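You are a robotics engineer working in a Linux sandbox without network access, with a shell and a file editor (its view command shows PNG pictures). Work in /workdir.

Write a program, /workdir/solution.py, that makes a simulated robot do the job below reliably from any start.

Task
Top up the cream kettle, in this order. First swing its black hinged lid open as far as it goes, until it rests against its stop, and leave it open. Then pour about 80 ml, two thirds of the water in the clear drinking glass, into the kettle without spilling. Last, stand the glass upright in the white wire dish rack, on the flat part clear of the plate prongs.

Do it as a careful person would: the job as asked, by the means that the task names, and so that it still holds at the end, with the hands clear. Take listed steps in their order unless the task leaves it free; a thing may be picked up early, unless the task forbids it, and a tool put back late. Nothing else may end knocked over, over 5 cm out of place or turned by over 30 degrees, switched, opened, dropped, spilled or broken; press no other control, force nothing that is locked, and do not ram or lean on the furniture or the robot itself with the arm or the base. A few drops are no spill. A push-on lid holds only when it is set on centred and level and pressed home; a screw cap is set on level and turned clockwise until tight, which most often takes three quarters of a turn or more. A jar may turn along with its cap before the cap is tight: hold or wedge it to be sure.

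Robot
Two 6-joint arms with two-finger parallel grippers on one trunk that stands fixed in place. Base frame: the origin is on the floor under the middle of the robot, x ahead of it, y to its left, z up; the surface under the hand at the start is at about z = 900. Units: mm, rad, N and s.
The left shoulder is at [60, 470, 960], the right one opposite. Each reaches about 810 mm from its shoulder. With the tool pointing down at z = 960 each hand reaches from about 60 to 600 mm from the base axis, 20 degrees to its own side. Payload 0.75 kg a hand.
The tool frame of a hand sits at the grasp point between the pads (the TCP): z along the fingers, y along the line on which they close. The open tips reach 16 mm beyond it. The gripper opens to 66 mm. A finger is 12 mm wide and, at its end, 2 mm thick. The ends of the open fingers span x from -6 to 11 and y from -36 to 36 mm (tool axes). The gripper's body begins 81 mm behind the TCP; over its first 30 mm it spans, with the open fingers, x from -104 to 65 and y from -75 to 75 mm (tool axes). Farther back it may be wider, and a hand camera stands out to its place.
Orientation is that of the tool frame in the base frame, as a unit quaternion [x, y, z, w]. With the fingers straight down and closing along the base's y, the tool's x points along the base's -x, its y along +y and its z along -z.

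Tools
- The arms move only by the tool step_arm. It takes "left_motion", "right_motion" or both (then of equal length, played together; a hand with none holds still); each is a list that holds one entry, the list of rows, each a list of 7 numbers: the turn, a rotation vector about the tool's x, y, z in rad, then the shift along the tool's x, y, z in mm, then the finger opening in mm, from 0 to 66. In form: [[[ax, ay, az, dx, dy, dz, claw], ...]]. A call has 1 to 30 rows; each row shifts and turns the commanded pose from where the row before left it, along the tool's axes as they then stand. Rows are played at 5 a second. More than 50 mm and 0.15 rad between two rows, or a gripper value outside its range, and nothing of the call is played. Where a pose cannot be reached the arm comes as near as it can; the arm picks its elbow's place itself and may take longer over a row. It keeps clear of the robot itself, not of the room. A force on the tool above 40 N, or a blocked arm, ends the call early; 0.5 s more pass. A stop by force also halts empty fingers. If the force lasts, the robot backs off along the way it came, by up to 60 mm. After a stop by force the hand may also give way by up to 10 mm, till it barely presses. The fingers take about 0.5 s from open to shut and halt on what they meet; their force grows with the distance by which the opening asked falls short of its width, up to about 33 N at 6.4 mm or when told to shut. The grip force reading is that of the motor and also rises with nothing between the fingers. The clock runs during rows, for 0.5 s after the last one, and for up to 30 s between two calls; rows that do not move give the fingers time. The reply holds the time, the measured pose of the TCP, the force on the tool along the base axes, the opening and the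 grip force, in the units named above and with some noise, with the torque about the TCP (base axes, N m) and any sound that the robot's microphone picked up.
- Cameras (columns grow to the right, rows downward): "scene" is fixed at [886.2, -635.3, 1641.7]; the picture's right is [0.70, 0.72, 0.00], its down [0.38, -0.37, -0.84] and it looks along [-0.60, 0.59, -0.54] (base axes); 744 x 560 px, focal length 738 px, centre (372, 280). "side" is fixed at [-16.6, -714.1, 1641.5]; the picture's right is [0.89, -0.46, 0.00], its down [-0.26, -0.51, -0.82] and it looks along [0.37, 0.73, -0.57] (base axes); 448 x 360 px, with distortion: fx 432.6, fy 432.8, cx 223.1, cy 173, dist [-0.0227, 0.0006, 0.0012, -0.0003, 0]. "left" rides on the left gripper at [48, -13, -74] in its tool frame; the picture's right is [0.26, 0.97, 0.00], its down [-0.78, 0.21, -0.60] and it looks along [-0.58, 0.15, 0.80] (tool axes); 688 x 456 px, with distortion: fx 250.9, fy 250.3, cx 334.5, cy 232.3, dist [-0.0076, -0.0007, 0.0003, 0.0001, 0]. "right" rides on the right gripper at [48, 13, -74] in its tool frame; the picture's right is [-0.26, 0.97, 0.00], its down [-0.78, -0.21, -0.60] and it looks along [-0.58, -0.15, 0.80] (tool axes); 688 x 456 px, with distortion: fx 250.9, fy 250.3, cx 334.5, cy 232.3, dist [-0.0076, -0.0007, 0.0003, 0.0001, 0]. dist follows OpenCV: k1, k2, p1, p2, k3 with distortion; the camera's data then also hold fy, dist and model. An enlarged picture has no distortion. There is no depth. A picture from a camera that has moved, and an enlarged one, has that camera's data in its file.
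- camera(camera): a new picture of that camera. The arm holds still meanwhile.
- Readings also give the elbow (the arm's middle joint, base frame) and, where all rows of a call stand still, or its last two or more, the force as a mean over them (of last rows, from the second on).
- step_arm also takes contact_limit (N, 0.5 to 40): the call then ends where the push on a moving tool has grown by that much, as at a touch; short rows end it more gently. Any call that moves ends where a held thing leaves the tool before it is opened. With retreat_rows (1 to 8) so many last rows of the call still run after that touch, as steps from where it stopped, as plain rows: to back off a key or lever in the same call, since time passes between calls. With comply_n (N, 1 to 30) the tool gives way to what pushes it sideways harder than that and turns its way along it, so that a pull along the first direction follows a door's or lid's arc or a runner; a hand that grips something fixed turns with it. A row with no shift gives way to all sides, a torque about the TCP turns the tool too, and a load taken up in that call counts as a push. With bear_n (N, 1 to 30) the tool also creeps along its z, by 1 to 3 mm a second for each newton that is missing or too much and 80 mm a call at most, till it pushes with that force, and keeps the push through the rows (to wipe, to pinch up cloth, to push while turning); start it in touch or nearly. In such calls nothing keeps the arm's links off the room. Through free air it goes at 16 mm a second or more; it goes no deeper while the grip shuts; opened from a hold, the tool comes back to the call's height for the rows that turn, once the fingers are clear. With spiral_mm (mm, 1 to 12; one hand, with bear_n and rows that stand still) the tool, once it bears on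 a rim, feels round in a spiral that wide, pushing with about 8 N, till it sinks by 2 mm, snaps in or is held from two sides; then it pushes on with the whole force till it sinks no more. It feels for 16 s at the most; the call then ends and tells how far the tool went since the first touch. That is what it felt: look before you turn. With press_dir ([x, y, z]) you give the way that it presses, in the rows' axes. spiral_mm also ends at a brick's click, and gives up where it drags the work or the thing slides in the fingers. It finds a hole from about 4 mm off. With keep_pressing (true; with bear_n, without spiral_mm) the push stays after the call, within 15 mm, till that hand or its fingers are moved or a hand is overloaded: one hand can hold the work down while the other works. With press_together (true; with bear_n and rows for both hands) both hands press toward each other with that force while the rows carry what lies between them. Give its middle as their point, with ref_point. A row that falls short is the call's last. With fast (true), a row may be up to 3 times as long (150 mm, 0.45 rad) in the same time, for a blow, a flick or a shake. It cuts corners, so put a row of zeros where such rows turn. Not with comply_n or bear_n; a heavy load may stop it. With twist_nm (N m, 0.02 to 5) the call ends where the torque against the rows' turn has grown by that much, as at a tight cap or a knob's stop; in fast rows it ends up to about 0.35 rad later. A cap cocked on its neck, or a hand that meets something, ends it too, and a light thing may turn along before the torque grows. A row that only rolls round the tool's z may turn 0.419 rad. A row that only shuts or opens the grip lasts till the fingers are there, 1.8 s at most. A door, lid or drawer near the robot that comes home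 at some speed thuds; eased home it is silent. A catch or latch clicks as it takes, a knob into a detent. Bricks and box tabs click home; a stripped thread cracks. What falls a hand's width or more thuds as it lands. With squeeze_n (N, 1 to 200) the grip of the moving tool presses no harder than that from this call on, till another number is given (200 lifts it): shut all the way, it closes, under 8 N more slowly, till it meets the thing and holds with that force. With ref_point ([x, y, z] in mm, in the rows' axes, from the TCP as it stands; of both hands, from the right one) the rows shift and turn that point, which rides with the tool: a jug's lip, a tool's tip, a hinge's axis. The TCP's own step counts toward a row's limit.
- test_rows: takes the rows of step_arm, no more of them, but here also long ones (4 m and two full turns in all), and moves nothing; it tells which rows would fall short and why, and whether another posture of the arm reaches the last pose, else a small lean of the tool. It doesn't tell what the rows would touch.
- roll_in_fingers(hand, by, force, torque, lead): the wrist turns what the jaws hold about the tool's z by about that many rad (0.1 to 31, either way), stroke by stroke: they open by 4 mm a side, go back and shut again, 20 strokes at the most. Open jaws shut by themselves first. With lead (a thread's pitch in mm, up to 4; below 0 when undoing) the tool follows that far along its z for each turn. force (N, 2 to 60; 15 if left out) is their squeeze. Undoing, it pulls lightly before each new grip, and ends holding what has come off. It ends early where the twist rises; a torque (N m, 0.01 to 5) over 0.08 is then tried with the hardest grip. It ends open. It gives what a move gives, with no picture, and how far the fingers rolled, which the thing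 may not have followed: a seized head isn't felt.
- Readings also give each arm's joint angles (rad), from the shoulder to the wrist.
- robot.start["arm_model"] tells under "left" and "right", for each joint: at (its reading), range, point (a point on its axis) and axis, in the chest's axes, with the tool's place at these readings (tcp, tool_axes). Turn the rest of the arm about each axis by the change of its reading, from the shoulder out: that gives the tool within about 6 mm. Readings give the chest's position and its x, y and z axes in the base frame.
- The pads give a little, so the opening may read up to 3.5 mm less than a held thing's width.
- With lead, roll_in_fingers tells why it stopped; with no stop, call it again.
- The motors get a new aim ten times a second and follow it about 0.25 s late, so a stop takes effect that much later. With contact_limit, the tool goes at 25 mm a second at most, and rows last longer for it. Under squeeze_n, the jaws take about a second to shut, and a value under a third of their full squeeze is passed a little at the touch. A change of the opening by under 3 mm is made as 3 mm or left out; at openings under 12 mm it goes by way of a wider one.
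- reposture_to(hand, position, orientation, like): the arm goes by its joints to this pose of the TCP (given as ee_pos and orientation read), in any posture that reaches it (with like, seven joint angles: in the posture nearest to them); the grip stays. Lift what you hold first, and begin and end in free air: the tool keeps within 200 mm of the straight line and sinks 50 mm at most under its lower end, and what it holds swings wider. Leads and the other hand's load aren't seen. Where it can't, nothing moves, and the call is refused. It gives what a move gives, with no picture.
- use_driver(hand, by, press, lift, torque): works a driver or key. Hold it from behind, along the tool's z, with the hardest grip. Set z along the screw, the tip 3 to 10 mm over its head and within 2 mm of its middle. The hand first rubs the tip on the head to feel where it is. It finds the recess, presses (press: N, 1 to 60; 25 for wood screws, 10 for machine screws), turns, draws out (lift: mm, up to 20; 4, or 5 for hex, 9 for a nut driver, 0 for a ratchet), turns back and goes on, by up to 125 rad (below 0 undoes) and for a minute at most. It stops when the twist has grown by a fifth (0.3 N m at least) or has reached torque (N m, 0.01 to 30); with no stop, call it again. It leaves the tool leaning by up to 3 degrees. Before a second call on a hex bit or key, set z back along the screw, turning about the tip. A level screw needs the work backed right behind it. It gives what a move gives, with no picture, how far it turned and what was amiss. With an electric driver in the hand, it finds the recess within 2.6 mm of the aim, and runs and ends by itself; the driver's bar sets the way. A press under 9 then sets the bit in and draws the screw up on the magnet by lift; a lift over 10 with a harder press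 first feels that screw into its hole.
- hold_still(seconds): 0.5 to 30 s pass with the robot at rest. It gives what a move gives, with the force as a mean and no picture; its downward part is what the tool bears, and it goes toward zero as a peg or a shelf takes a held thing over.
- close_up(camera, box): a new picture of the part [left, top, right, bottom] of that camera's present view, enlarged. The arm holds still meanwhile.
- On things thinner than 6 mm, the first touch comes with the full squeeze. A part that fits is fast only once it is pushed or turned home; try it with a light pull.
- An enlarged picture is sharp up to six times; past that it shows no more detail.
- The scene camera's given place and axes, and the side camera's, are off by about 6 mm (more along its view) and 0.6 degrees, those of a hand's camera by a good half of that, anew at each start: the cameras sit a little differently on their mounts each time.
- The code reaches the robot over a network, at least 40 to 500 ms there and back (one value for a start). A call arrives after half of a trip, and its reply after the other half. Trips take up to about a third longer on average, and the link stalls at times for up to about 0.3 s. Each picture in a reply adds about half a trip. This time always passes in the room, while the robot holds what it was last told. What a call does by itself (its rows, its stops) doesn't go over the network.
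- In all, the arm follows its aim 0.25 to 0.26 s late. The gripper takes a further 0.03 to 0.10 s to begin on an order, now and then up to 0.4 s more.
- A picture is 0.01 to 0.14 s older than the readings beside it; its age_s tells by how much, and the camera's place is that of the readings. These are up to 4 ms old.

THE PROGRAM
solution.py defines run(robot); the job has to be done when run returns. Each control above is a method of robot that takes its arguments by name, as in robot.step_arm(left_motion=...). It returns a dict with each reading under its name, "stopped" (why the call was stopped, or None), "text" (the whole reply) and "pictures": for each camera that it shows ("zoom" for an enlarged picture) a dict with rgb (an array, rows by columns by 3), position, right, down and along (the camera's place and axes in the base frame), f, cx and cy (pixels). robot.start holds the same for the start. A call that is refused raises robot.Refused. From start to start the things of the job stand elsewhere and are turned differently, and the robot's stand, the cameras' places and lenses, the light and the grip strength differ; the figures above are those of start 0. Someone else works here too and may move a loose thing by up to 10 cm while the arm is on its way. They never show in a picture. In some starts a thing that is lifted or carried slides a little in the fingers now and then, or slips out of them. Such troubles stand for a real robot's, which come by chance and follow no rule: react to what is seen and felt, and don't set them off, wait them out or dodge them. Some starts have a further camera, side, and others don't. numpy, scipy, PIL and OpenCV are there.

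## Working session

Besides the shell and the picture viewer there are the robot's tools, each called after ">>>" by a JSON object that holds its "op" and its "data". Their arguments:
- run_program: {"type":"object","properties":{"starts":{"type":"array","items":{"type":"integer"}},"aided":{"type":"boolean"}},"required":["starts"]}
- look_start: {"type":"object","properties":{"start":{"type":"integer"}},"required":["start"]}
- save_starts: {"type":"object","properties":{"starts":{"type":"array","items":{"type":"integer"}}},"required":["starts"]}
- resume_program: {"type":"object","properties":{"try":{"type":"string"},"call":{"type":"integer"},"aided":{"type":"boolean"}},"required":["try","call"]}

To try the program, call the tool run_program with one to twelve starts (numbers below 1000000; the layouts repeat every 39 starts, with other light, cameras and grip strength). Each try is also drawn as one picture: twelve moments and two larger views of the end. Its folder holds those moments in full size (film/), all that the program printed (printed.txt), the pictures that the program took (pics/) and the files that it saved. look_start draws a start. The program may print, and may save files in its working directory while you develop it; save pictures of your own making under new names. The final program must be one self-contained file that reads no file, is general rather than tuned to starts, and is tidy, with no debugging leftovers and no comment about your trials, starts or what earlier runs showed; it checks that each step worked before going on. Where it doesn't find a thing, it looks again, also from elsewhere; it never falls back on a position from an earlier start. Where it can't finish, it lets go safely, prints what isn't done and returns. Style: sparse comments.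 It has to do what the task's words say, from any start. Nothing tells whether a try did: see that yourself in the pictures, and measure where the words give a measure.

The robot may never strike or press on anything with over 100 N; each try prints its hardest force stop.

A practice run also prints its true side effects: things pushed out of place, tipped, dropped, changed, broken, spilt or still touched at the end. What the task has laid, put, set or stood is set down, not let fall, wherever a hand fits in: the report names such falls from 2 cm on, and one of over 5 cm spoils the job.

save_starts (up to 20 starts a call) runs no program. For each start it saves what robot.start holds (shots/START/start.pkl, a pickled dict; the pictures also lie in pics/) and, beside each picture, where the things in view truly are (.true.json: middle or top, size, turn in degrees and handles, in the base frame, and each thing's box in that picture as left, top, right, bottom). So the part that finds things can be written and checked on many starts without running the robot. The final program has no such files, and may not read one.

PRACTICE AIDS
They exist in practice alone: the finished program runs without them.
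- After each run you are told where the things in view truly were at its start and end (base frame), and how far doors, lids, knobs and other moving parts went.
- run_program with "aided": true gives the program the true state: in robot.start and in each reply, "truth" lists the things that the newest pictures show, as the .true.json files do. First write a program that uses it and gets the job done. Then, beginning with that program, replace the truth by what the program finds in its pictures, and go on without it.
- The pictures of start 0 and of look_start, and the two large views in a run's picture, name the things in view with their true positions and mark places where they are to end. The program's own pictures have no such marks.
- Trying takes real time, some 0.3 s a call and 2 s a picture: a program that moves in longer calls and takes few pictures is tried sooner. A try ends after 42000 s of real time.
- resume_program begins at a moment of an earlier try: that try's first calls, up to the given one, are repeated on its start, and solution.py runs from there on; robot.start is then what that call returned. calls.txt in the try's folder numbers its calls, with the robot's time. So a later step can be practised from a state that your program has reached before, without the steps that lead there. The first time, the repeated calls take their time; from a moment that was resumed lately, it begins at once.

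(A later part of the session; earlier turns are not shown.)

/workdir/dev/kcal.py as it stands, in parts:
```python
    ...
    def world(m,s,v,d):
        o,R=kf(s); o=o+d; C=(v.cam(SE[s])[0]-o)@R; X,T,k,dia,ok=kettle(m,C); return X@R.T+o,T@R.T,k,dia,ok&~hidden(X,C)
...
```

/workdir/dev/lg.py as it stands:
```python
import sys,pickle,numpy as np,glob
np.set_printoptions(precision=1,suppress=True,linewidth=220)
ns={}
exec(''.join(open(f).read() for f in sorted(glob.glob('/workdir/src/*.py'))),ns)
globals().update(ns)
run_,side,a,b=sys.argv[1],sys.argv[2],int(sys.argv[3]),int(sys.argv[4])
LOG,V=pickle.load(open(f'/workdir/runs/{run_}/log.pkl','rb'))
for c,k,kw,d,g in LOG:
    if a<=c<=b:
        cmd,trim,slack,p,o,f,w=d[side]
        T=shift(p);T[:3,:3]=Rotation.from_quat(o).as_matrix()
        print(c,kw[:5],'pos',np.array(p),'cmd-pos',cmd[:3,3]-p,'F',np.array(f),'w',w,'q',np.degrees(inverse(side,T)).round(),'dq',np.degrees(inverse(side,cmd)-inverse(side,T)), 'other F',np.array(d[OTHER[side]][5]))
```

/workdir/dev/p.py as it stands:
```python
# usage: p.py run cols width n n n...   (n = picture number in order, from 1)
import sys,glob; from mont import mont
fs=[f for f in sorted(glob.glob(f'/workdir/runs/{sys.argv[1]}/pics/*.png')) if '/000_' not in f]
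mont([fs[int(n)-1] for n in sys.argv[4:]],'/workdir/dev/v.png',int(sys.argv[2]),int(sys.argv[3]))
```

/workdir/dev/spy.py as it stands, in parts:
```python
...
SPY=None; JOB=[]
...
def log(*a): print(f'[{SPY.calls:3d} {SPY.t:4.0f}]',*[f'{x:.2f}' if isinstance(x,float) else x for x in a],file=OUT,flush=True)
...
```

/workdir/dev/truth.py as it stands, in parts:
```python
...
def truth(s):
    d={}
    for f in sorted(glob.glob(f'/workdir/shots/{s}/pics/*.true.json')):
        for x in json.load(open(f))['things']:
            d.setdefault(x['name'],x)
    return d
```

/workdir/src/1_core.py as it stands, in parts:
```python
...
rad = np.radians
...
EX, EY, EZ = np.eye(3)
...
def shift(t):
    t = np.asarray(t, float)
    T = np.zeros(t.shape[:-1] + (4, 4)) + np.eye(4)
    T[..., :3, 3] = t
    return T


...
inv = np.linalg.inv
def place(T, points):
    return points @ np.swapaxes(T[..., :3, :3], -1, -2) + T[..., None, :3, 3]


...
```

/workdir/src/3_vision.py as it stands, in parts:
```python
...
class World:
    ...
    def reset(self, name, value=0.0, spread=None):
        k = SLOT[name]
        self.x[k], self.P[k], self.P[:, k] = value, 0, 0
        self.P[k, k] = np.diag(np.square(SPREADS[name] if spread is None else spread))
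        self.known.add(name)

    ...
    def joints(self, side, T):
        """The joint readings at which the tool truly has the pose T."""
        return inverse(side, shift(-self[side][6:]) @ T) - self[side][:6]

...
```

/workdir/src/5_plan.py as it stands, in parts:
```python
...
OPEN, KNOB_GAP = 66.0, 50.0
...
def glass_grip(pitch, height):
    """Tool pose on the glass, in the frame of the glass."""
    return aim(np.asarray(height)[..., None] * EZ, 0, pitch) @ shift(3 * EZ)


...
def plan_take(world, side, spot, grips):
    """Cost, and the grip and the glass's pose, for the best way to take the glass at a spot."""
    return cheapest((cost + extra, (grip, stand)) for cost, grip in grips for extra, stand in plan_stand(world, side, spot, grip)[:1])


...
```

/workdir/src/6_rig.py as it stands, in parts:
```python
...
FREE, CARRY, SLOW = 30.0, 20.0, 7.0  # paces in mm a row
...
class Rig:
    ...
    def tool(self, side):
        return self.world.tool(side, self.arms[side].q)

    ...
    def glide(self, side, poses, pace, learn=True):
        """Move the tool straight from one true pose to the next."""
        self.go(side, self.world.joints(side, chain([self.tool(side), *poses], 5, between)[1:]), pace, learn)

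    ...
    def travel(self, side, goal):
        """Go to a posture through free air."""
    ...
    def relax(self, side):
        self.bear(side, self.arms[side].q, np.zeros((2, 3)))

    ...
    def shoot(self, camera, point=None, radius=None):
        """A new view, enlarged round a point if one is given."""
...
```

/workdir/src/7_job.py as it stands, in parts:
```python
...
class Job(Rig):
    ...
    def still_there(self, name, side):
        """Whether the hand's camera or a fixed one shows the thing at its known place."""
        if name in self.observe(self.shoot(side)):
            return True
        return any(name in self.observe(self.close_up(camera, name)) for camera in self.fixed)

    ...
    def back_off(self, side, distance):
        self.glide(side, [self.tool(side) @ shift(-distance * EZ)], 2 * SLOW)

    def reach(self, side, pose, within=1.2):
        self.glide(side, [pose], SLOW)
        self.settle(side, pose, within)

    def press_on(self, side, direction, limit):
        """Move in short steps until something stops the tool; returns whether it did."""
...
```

View /workdir/runs/018_start10/film.png

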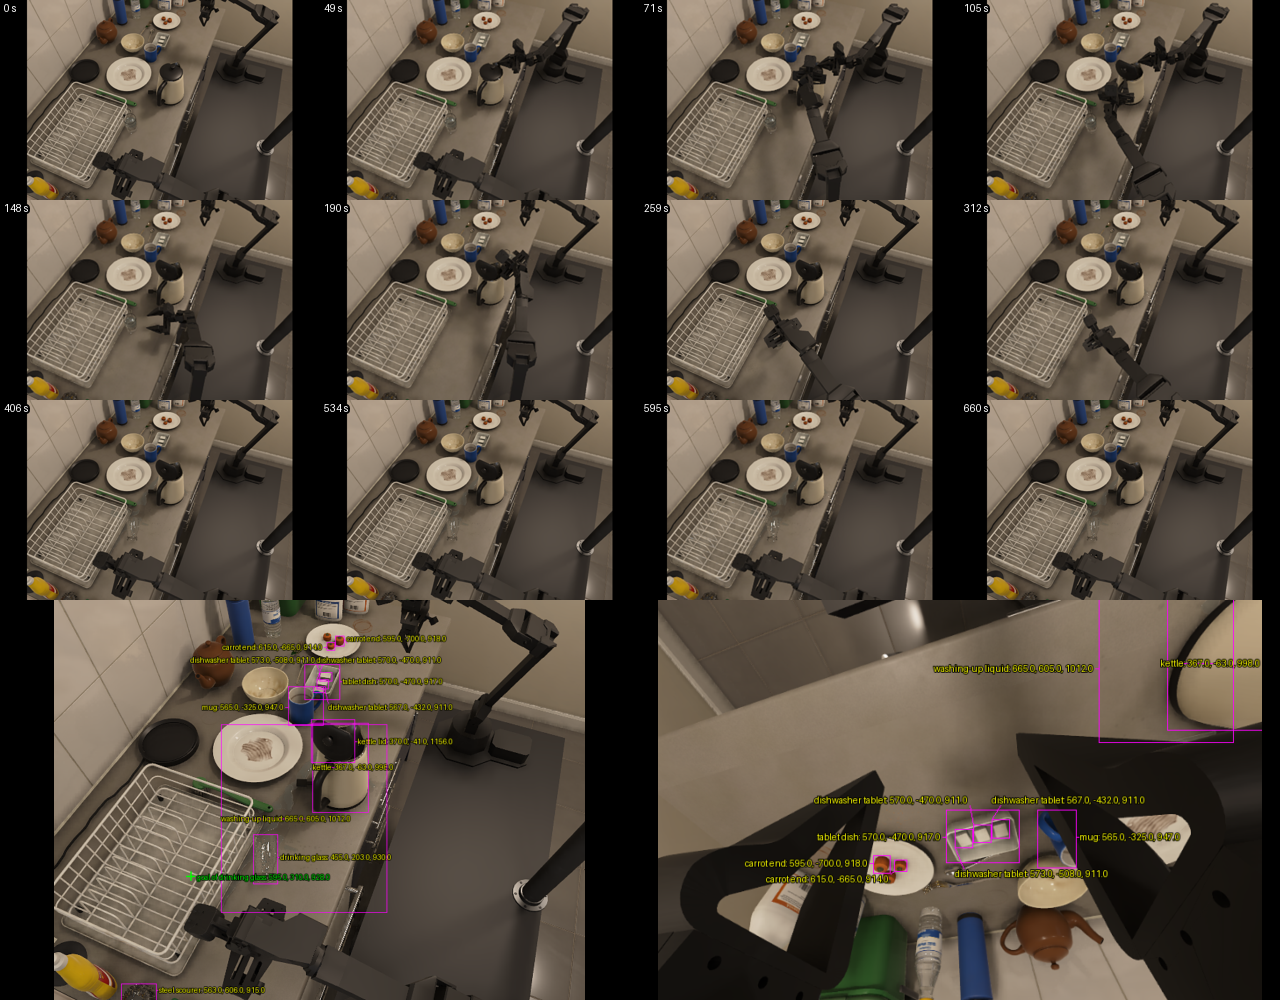

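```bash
cd /workdir; sed -n 183,187p runs/018_start10/calls.txt | cut -c1-300; python dev/lg.py 018_start10 left 177 187 | cut -c1-130;  python dev/lg.py 018_start17 left 143 152 | cut -c1-130; python dev/lg.py 018_start20 left 145 149 | cut -c1-130; grep -h REPLY runs/01[378]_*/log.txt | sed 's/.*REPLY//; s/left joints allow[^|]*//; s/right joints allow[^|]*//' | sed 's/[0-9]\+/N/g' | cut -c1-110 | sort | uniq -c | sort -rn | head; cat dev/res.py; cd dev; python p.py 018_start10 3 500 67 68 69 70 71 72
```

```text
183 317.1 s camera
184 317.4 s close_up
185 320.7 s step_arm
186 321.5 s reposture_to
187 323.1 s step_arm
177 left_ pos [407.  261.4 972.7] cmd-pos [ 0.2 -0.8  9.5] F [ 5.1 -5.4  2.4] w 65.9 q [-31.  -5. 117.   1.  41.   3.] dq [-0.2 -1
178 left_ pos [406.8 261.5 972.9] cmd-pos [ 0.4 -0.9  9.3] F [-0.7  0.4  0. ] w 57.6 q [-31.  -4. 117.   0.  41.   3.] dq [-0.3 -1
179 left_ pos [ 404.1  260.7 1008.9] cmd-pos [ 2.1 -1.1 19.6] F [  0.6   1.8 -11.8] w 57.6 q [-32.  -7. 112.   2.  48.   1.] dq [ 
185 left_ pos [ 405.8  259.5 1088. ] cmd-pos [52.1 57.1 90.1] F [ 1.7 -2.3  1.5] w 0.0 q [-32.  -9.  99.   2.  62.   1.] dq [  4. 
186 hand pos [ 405.9  259.5 1088.1] cmd-pos [-0.1  0.  -0.1] F [-6.2  2.3 -5.9] w 0.0 q [-32.  -9.  99.   2.  62.   1.] dq [-0. -0
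187 left_ pos [ 406.   259.5 1088.4] cmd-pos [-0.2  0.3 10.8] F [ 2.3 -2.   0. ] w 0.0 q [-32.  -9.  99.   2.  62.   1.] dq [ 0.1 
143 left_ pos [426.7 179.4 992.9] cmd-pos [ 0.6 -1.  11.9] F [-2.4  2.8 -5.2] w 65.6 q [-38.   0. 113.  -3.  26.   2.] dq [-0.2 -1
144 left_ pos [427.2 179.1 993.4] cmd-pos [ 0.1 -0.7 11.4] F [-0.4 -0.1  0.4] w 58.3 q [-38.   0. 113.  -3.  26.   2.] dq [-0.1 -1
145 left_ pos [ 426.8  179.6 1029. ] cmd-pos [-0.5 -2.  25.4] F [  1.5  -0.1 -12.4] w 58.3 q [-38.  -2. 108.  -2.  32.   2.] dq [-
150 left_ pos [ 425.5  179.2 1124.5] cmd-pos [81.3 86.7 68.7] F [-1.7  1.9 -3.3] w 0.0 q [-38.  -5.  93.  -2.  50.   2.] dq [ 13.9
151 hand pos [ 425.3  179.  1124.6] cmd-pos [ 0.2  0.2 -0.1] F [-1.6  1.7 -5.6] w 0.0 q [-38.  -5.  93.  -2.  50.   1.] dq [ 0.   
152 left_ pos [ 425.6  178.8 1125.1] cmd-pos [-1.7  1.  13.1] F [ 1.8 -2.6  0.5] w 0.0 q [-38.  -5.  93.  -2.  50.   1.] dq [ 0.  
145 left_ pos [431.8 228.  990.8] cmd-pos [ 1.7  0.1 10.7] F [-2.6  2.3 -3.6] w 66.0 q [-33.  -2. 114.  -2.  33.   1.] dq [ 0.2 -1
146 left_ pos [432.  227.8 991. ] cmd-pos [ 1.5  0.3 10.5] F [-2.2 -0.6  0.1] w 58.0 q [-33.  -2. 114.  -2.  33.   1.] dq [ 0.1 -1
147 left_ pos [ 432.4  228.6 1032.5] cmd-pos [ 0.8 -0.9 17.1] F [-1.9  1.7 -2.1] w 0.0 q [-33.  -5. 109.  -1.  39.  -0.] dq [ 0.2 
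148 hand pos [ 432.3  228.7 1032.6] cmd-pos [ 0.1 -0.1 -0.1] F [-3.8  3.7 -7.2] w 0.0 q [-33.  -5. 109.  -1.  39.  -0.] dq [-0.  0
149 left_ pos [ 432.8  228.7 1033.4] cmd-pos [ 0.9  0.2 12.2] F [ 2.1 -0.8 -1.3] w 0.0 q [-33.  -5. 109.  -1.  39.  -0.] dq [ 0.1 
    515  | stops so far: N, the hardest at N N
    480  
     22  stops so far: N, the hardest at N N
     10  | stops so far: N, the hardest at N N | stopped in row N (left hand): the force on the tool passed its limit 
      3  | stops so far: N, the hardest at N N | stopped in row N (left hand): the held thing left the tool; the comma
      3  stopped in row N (left hand): the held thing left the tool; the commanded pose is now the measured one
      2  stopped in row N (left hand): the force on the tool passed its limit at N N (the readings are from after the 
      1  None time_s: N.N | left_ee_pos: [N.N, N.N, N.N] | left_orientation: [-N.N, N.N, N.N, N.N] | left_wrist_force:
# usage: res.py RUN picture_number experiment.py [NAME=VALUE ...]: solution.py for resume_program
import sys,pickle,glob,base64,re,zlib,numpy as np
run,n,exp=sys.argv[1],int(sys.argv[2]),sys.argv[3]
LOG,V=pickle.load(open(f'/workdir/runs/{run}/log.pkl','rb'))
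w=[v for v in V if v[0]==n][0][5]
call=int(re.search(rf'\[ *(\d+) +\d+\] +see {n} ',open(f'/workdir/runs/{run}/log.txt').read()).group(1))
st=pickle.load(open(f"/workdir/shots/{int(run.split('start')[1])%39}/start.pkl",'rb'))
st={k:v for k,v in st.items() if k.startswith(('left','right','pictures'))}
import json
for c in list(st['pictures']): del st['pictures'][c]
for f in glob.glob(f'/workdir/runs/{run}/pics/000_*.json'):
    if 'true' in f: continue
    import cv2
    p=json.load(open(f)); p['rgb']=cv2.imread(f[:-5]+'.png').shape; st['pictures'][f.split('000_')[1][:-5]]=p
w={k:(v.tolist() if isinstance(v,np.ndarray) else v) for k,v in w.items()}
src=''.join(open(f).read() for f in sorted(glob.glob('/workdir/src/*.py')))+open('/workdir/dev/spy.py').read()
src+=f'''
ST={st!r}
WD={w!r}
{chr(10).join(sys.argv[4:])}
def _run(robot):
    for p in ST['pictures'].values(): p['rgb']=np.zeros(p['rgb'],np.uint8)
    robot.start=ST; job=Job(robot); job.world.__dict__.update({{k:np.array(v) if isinstance(v,list) else v for k,v in WD.items()}})
    job.read(robot.hold_still(seconds=0.5))
    for s,a in job.arms.items():
        a.command=a.pose; a.claw=0.0 if s==job.world.hand or a.opening<3 else a.opening; a.claw=min(a.claw,66.0); a.payload=0.25*(s==job.world.hand)
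    job.spots=[job.world.pose('glass')[:3,3]]
    experiment(job)
'''+open('/workdir/dev/'+exp).read()
open('/workdir/solution.py','w').write(src); print('call',call)
```

View /workdir/dev/v.png

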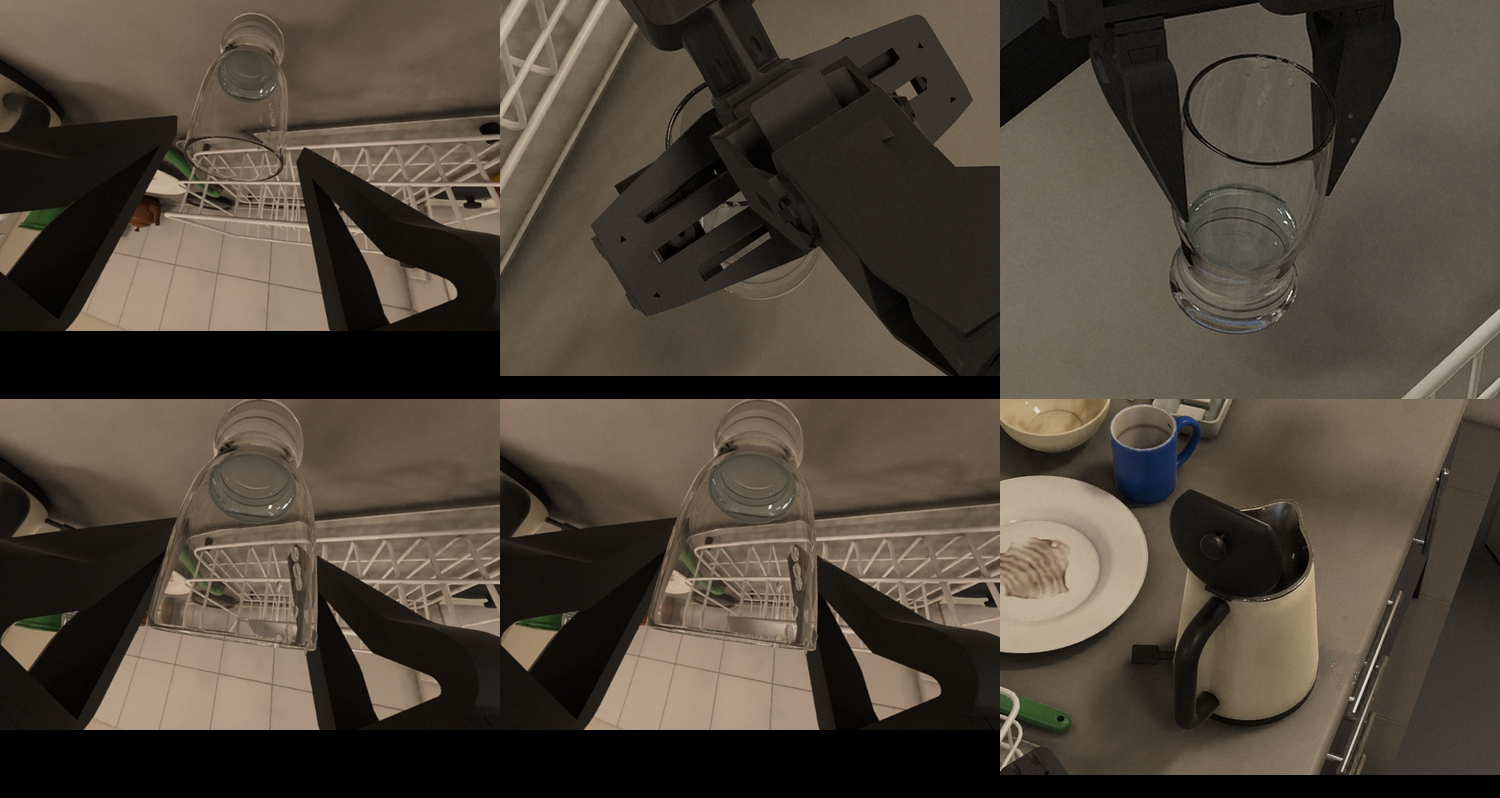

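```bash
cd /workdir; cat > dev/x6.py <<'E'
def experiment(job):
    side='left'; w=job.world
    def rel():
        job.shoot('scene'); g=SPY.truth['drinking glass']; T=job.tool(side)
        return place(inv(T),np.array([g['centre']]))[0], T[2,3]-g['centre'][2]+56, g['tilt'], job.arms[side].opening
    for k in range(CYCLES):
        try:
            g=np.array(SPY.truth['drinking glass']['centre']); 
            if SPY.truth['drinking glass']['tilt']>20: break
            job.world.reset('glass',g[:2],[1,1]); spot=np.r_[g[:2],900]
            grip,stand=plan_take(job.world,side,spot,[(0,glass_grip(rad(PITCH),H))])[1]; pose=stand@grip
            job.arms[side].claw=OPEN
            if k==0: job.travel(side,job.world.joints(side,pose@shift(-70*EZ)))
            job.still_there('glass',side)
            pose=shift(job.world.pose('glass')[:3,3]-spot)@pose
            job.reach(side,pose,2); job.relax(side); job.grip(side,0.0); job.arms[side].payload=.25
            log('CYCLE',k,*rel())
            job.glide(side,[shift(35*EZ)@pose],SLOW); log(' 35',*rel())
            job.glide(side,[shift(190*EZ)@pose],CARRY); log(' 190',*rel())
            job.glide(side,[shift([0,60,190])@pose,shift(50*EZ)@pose],CARRY); r=rel(); log(' 50',*r)
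            job.glide(side,[shift((r[1]-grip[2,3]+6)*EZ)@pose],SLOW); job.press_on(side,-EZ,30)
        except Trouble as e: log('TROUBLE',e,*rel())
        job.arms[side].payload=0; job.relax(side); job.grip(side,OPEN); job.back_off(side,50); job.shoot('scene')
E
grep "see .*still_there" runs/018_start17/log.txt | sed -n '14,24p' | cut -c1-80; python dev/res.py 018_start17 54 x6.py CYCLES=7 PITCH=65 H=55
```

```text
[229  416]   see 117 left still_there rack 0.81 kettle 0.87 glass 0.06! fingers 
[231  421]   see 118 left still_there rack 0.73 kettle 0.83 glass 0.06! fingers 
[239  433]   see 120 left still_there rack 0.67 kettle 0.80 glass 0.08! fingers 
[253  451]   see 126 left still_there rack 0.80 kettle 0.85 glass 0.05! fingers 
[255  457]   see 127 left still_there rack 0.72 kettle 0.82 glass 0.06! fingers 
[263  468]   see 129 left still_there rack 0.67 kettle 0.79 glass 0.07! fingers 
[279  489]   see 135 left still_there rack 0.81 kettle 0.91 glass 0.04! fingers 
[281  495]   see 136 left still_there rack 0.73 kettle 0.84 glass 0.07! fingers 
[286  502]   see 138 left still_there rack 0.67 kettle 0.83 glass 0.05! fingers 
[299  519]   see 144 left still_there rack 0.78 kettle 0.88 glass 0.03! fingers 
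[301  524]   see 145 left still_there rack 0.73 kettle 0.83 glass 0.07! fingers 
call 134
```

>>> {"op": "resume_program", "data": {"try": "018_start17", "call": 134, "aided": true}}

```text
start 17: the program ran to its end; ended at 508 s after 141 calls; force stops 0; side effects: none; picture: runs/019_start17/film.png
truly, at the start (base frame, mm): kettle lid middle [425.0, -27.0, 1099.0], turned to -0.0 degrees (shut 0.0, open 82.0); drinking glass middle [418.0, 168.0, 956.0], turned -1.0 degrees; kettle middle [428.0, -55.0, 998.0], turned -83.0 degrees; rack top [695.0, 310.0, 928.0], turned -90.0 degrees; sponge middle [550.0, 605.0, 916.0]; dishwasher power button middle [364.0, 400.0, 771.0], slid to -0.0 (shut 0.0, open 2.0); dishwasher program dial middle [355.0, 340.0, 777.0], turned to 0.0 degrees (shut 0.0, open 240.0); dishwasher tablet middle [667.0, -432.0, 911.0], turned -86.0 degrees; dishwasher tablet middle [670.0, -470.0, 911.0], turned -83.0 degrees; tablet dish middle [670.0, -470.0, 917.0], turned -86.0 degrees; kettle switch middle [335.0, -91.0, 922.0], turned to -0.0 degrees (shut 0.0, open 14.0); dishwasher tablet middle [673.0, -508.0, 911.0], turned -80.0 degrees
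truly, at the end (base frame, mm): kettle lid middle [430.0, -74.0, 1156.0], turned to 81.9 degrees (shut 0.0, open 82.0); drinking glass middle [434.0, 178.0, 956.0], turned -10.0 degrees; kettle middle [427.0, -52.0, 998.0], turned -82.0 degrees; rack top [695.0, 310.0, 928.0], turned -90.0 degrees; dishwasher start button middle [364.0, 60.0, 771.0], slid to -0.0 (shut 0.0, open 2.0); dishwasher program dial middle [355.0, 340.0, 777.0], turned to 0.0 degrees (shut 0.0, open 240.0); kettle switch middle [334.0, -90.0, 922.0], turned to 0.0 degrees (shut 0.0, open 14.0); dish brush middle [735.0, 55.0, 920.0], turned 2.0 degrees; dish rack middle [778.0, 310.0, 966.0], turned -90.0 degrees; drip tray middle [778.0, 310.0, 906.0], turned -90.0 degrees; sponge middle [550.0, 605.0, 916.0]; dishwasher tablet middle [667.0, -432.0, 911.0], turned -86.0 degrees; dishwasher tablet middle [670.0, -470.0, 911.0], turned -83.0 degrees; tablet dish middle [670.0, -470.0, 917.0], turned -86.0 degrees
truly, parts that move: kettle lid turns from 0 (shut) to 82 (open) degrees: -0 at the start, -0 to 82 on the way, 81.9 at the end; dishwasher power button slides from 0 (shut) to 2 (open) mm: -0 at the start, -0 to -0 on the way, -0 at the end; dishwasher program dial turns from 0 (shut) to 240 (open) degrees: 0 at the start, 0 to 0 on the way, 0 at the end; kettle switch turns from 0 (shut) to 14 (open) degrees: -0 at the start, -0 to -0 on the way, 0 at the end; dishwasher start button slides from 0 (shut) to 2 (open) mm: -0 at the start, -0 to -0 on the way, -0 at the end; top kitchen unit drawer slides from 0 (shut) to 460 (open) mm: 0 at the start, 0 to 0 on the way, 0 at the end
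```

```bash
cd /workdir; ls runs | tail -2; grep -E "CYCLE|  35|  190|  50|TROUBLE" runs/019_start17/log.txt | cut -c1-120; grep -v REPLY runs/018_start18/log.txt | sed -n '/water ->/,$p' | head -40 | cut -c1-150
```

```text
018_start28
019_start17
[  9  283] CYCLE 0 [ 0.9  0.8 -3.7] 53.01 0 56.30
[ 11  286]  35 [-0.   0.8 -4.1] 52.27 1 56.30
[ 13  290]  190 [11.9  0.7 16.2] 75.74 2 58.30
[ 15  294]  50 [11.3  1.  16.5] 75.77 2 58.30
[ 28  316] CYCLE 1 [ 0.1  1.1 -3.7] 52.67 0 55.90
[ 30  319]  35 [ 0.2  0.3 -4.4] 52.09 0 55.90
[ 32  323]  190 [ 0.9 -0.  -4.7] 52.13 0 55.90
[ 34  327]  50 [ 0.9  0.3 -5.7] 51.18 2 55.00
[ 47  348] CYCLE 2 [-0.9  0.9 -4.8] 51.28 0 55.20
[ 49  351]  35 [-1.   0.3 -5. ] 51.09 0 55.20
[ 51  355]  190 [-0.1 -0.7 -4.4] 51.90 0 55.20
[ 53  359]  50 [ 0.1  0.5 -7.3] 49.45 3 54.60
[ 66  380] CYCLE 3 [ 0.2  0.1 -2.4] 53.90 0 56.10
[ 68  383]  35 [ 0.9 -0.2 -2.5] 54.09 0 56.10
[ 70  387]  190 [ 0.7 -0.2 -2.4] 54.15 0 56.10
[ 72  392]  50 [ 0.7  0.1 -3. ] 53.63 0 56.10
[ 86  414] CYCLE 4 [ 0.7  0.8 -4.1] 52.55 0 55.40
[ 88  417]  35 [ 0.9  0.7 -4.4] 52.42 0 55.40
[ 90  421]  190 [ 1.5 -0.5 -5.1] 52.03 0 55.40
[ 92  425]  50 [ 0.5 -0.2 -6.3] 50.52 3 54.80
[106  447] CYCLE 5 [-0.3  0.1 -3.6] 52.63 0 55.70
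[108  450]  35 [-0.5 -0.6 -3.9] 52.19 0 55.70
[110  454]  190 [ 0.1 -0.8 -4.1] 52.33 0 55.70
[112  459]  50 [-0.4 -0.  -3.5] 52.68 0 55.70
[127  483] CYCLE 6 [-0.5  0.1 -4.5] 51.67 0 55.20
[129  486]  35 [-0.4  0.2 -4.9] 51.36 1 55.20
[131  490]  190 [-0.3 -0.9 -4.7] 51.67 1 55.20
[133  494]  50 [-0.3  0.  -5. ] 51.34 0 55.20
[137  502] press_on left 30 -> True cpu 0 K [ 0. -1.] -1 lid 81.90 81 G [-2.9  1. ] [434.0, 178.0, 956.0] 0
[139  505] grip left -> 66.00 cpu 0 K [ 0. -1.] -1 lid 81.90 81 G [-2.9  1. ] [434.0, 178.0, 956.0] 0
[141  508] cpu 2.99
[ 94  210] water -> 120.49 cpu 6 K [ 1. -5.] 0 lid 81.80 82 G [-1.5 53.2] [429.0, 360.0, 956.0] 0
[ 94  210] grip_options left -> [32, 50] cpu 1
[ 94  210] grip_options right -> [8, 8, 8, 9] cpu 1
[ 94  210] plan_spot -> (inf, None) cpu 0
[ 96  217]   see 33 left inspect_glass rack 0.70 glass 0.06! fingers 0.96
[ 98  217]   see 34 left* inspect_glass glass 0.07!
[ 98  217]   see 35 scene* inspect_glass glass 0.55
[ 99  217] bare_spots -> 3 cpu 0
[100  217]   see 37 left still_there rack 0.70 glass 0.05! fingers 0.96
[101  217]   see 38 scene* <genexpr> rack 0.41 kettle 0.04! lid 0.13! glass 0.08!
[102  217]   see 39 side* <genexpr> kettle 0.65 lid 0.45
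[105  233]   see 40 left still_there rack 0.29! kettle 0.57 lid 0.85 glass 0.10! fingers 0.85
[106  233]   see 41 scene* <genexpr> rack 0.53 lid 0.11! glass 0.56
[110  242]   see 42 left still_there rack 0.23! kettle 0.51 lid 0.73 glass 0.06! fingers 0.88
[111  242]   see 43 scene* <genexpr> rack 0.53 lid 0.12! glass 0.53
[114  252] grip left -> 0.00 cpu 0 K [ 1. -5.] 0 lid 81.80 82 G [-1.5 54.6] [429.0, 360.0, 956.0] 0
[116  256] grip left -> 66.00 cpu 0 K [ 1. -5.] 0 lid 81.80 82 G [-1.5 54.6] [429.0, 360.0, 956.0] 0
[116  256] drop_hold left -> None cpu 0 K [ 1. -5.] 0 lid 81.80 82 G [-1.5 54.6] [429.0, 360.0, 956.0] 0
[116  256] lift left -> False cpu 0 K [ 1. -5.] 0 lid 81.80 82 G [-1.5 54.6] [429.0, 360.0, 956.0] 0
[120  269]   see 44 left inspect_glass rack 0.71 glass 0.06! fingers 0.94
[122  269]   see 45 left* inspect_glass glass 0.08!
[122  269]   see 46 scene* inspect_glass glass 0.55
[123  269] bare_spots -> 3 cpu 0
[124  269]   see 48 left still_there rack 0.72 glass 0.05! fingers 0.96
[125  269]   see 49 scene* <genexpr> rack 0.43 kettle 0.04! lid 0.13! glass 0.09!
[126  269]   see 50 side* <genexpr> kettle 0.65 lid 0.49
[129  285]   see 51 left still_there rack 0.27! kettle 0.55 lid 0.75 glass 0.07! fingers 0.86
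[130  285]   see 52 scene* <genexpr> rack 0.53 lid 0.12! glass 0.55
[133  292]   see 53 left still_there rack 0.24! kettle 0.55 lid 0.77 glass 0.05! fingers 0.87
[134  292]   see 54 scene* <genexpr> rack 0.53 lid 0.12! glass 0.53
[137  301] grip left -> 0.00 cpu 0 K [ 1. -5.] 0 lid 81.80 82 G [-1.7 54.7] [429.0, 360.0, 956.0] 0
[139  305] grip left -> 66.00 cpu 0 K [ 1. -5.] 0 lid 81.80 82 G [-1.7 54.7] [429.0, 360.0, 956.0] 0
[139  305] drop_hold left -> None cpu 0 K [ 1. -5.] 0 lid 81.80 82 G [-1.7 54.7] [429.0, 360.0, 956.0] 0
[139  305] lift left -> False cpu 0 K [ 1. -5.] 0 lid 81.80 82 G [-1.7 54.7] [429.0, 360.0, 956.0] 0
[143  318]   see 55 left inspect_glass rack 0.72 glass 0.05! fingers 0.95
[145  318]   see 56 left* inspect_glass glass 0.08!
[145  318]   see 57 scene* inspect_glass glass 0.55
[146  318] bare_spots -> 3 cpu 0
[147  318]   see 59 left still_there rack 0.72 glass 0.05! fingers 0.95
[148  318]   see 60 scene* <genexpr> rack 0.42 kettle 0.04! lid 0.14! glass 0.08!
```

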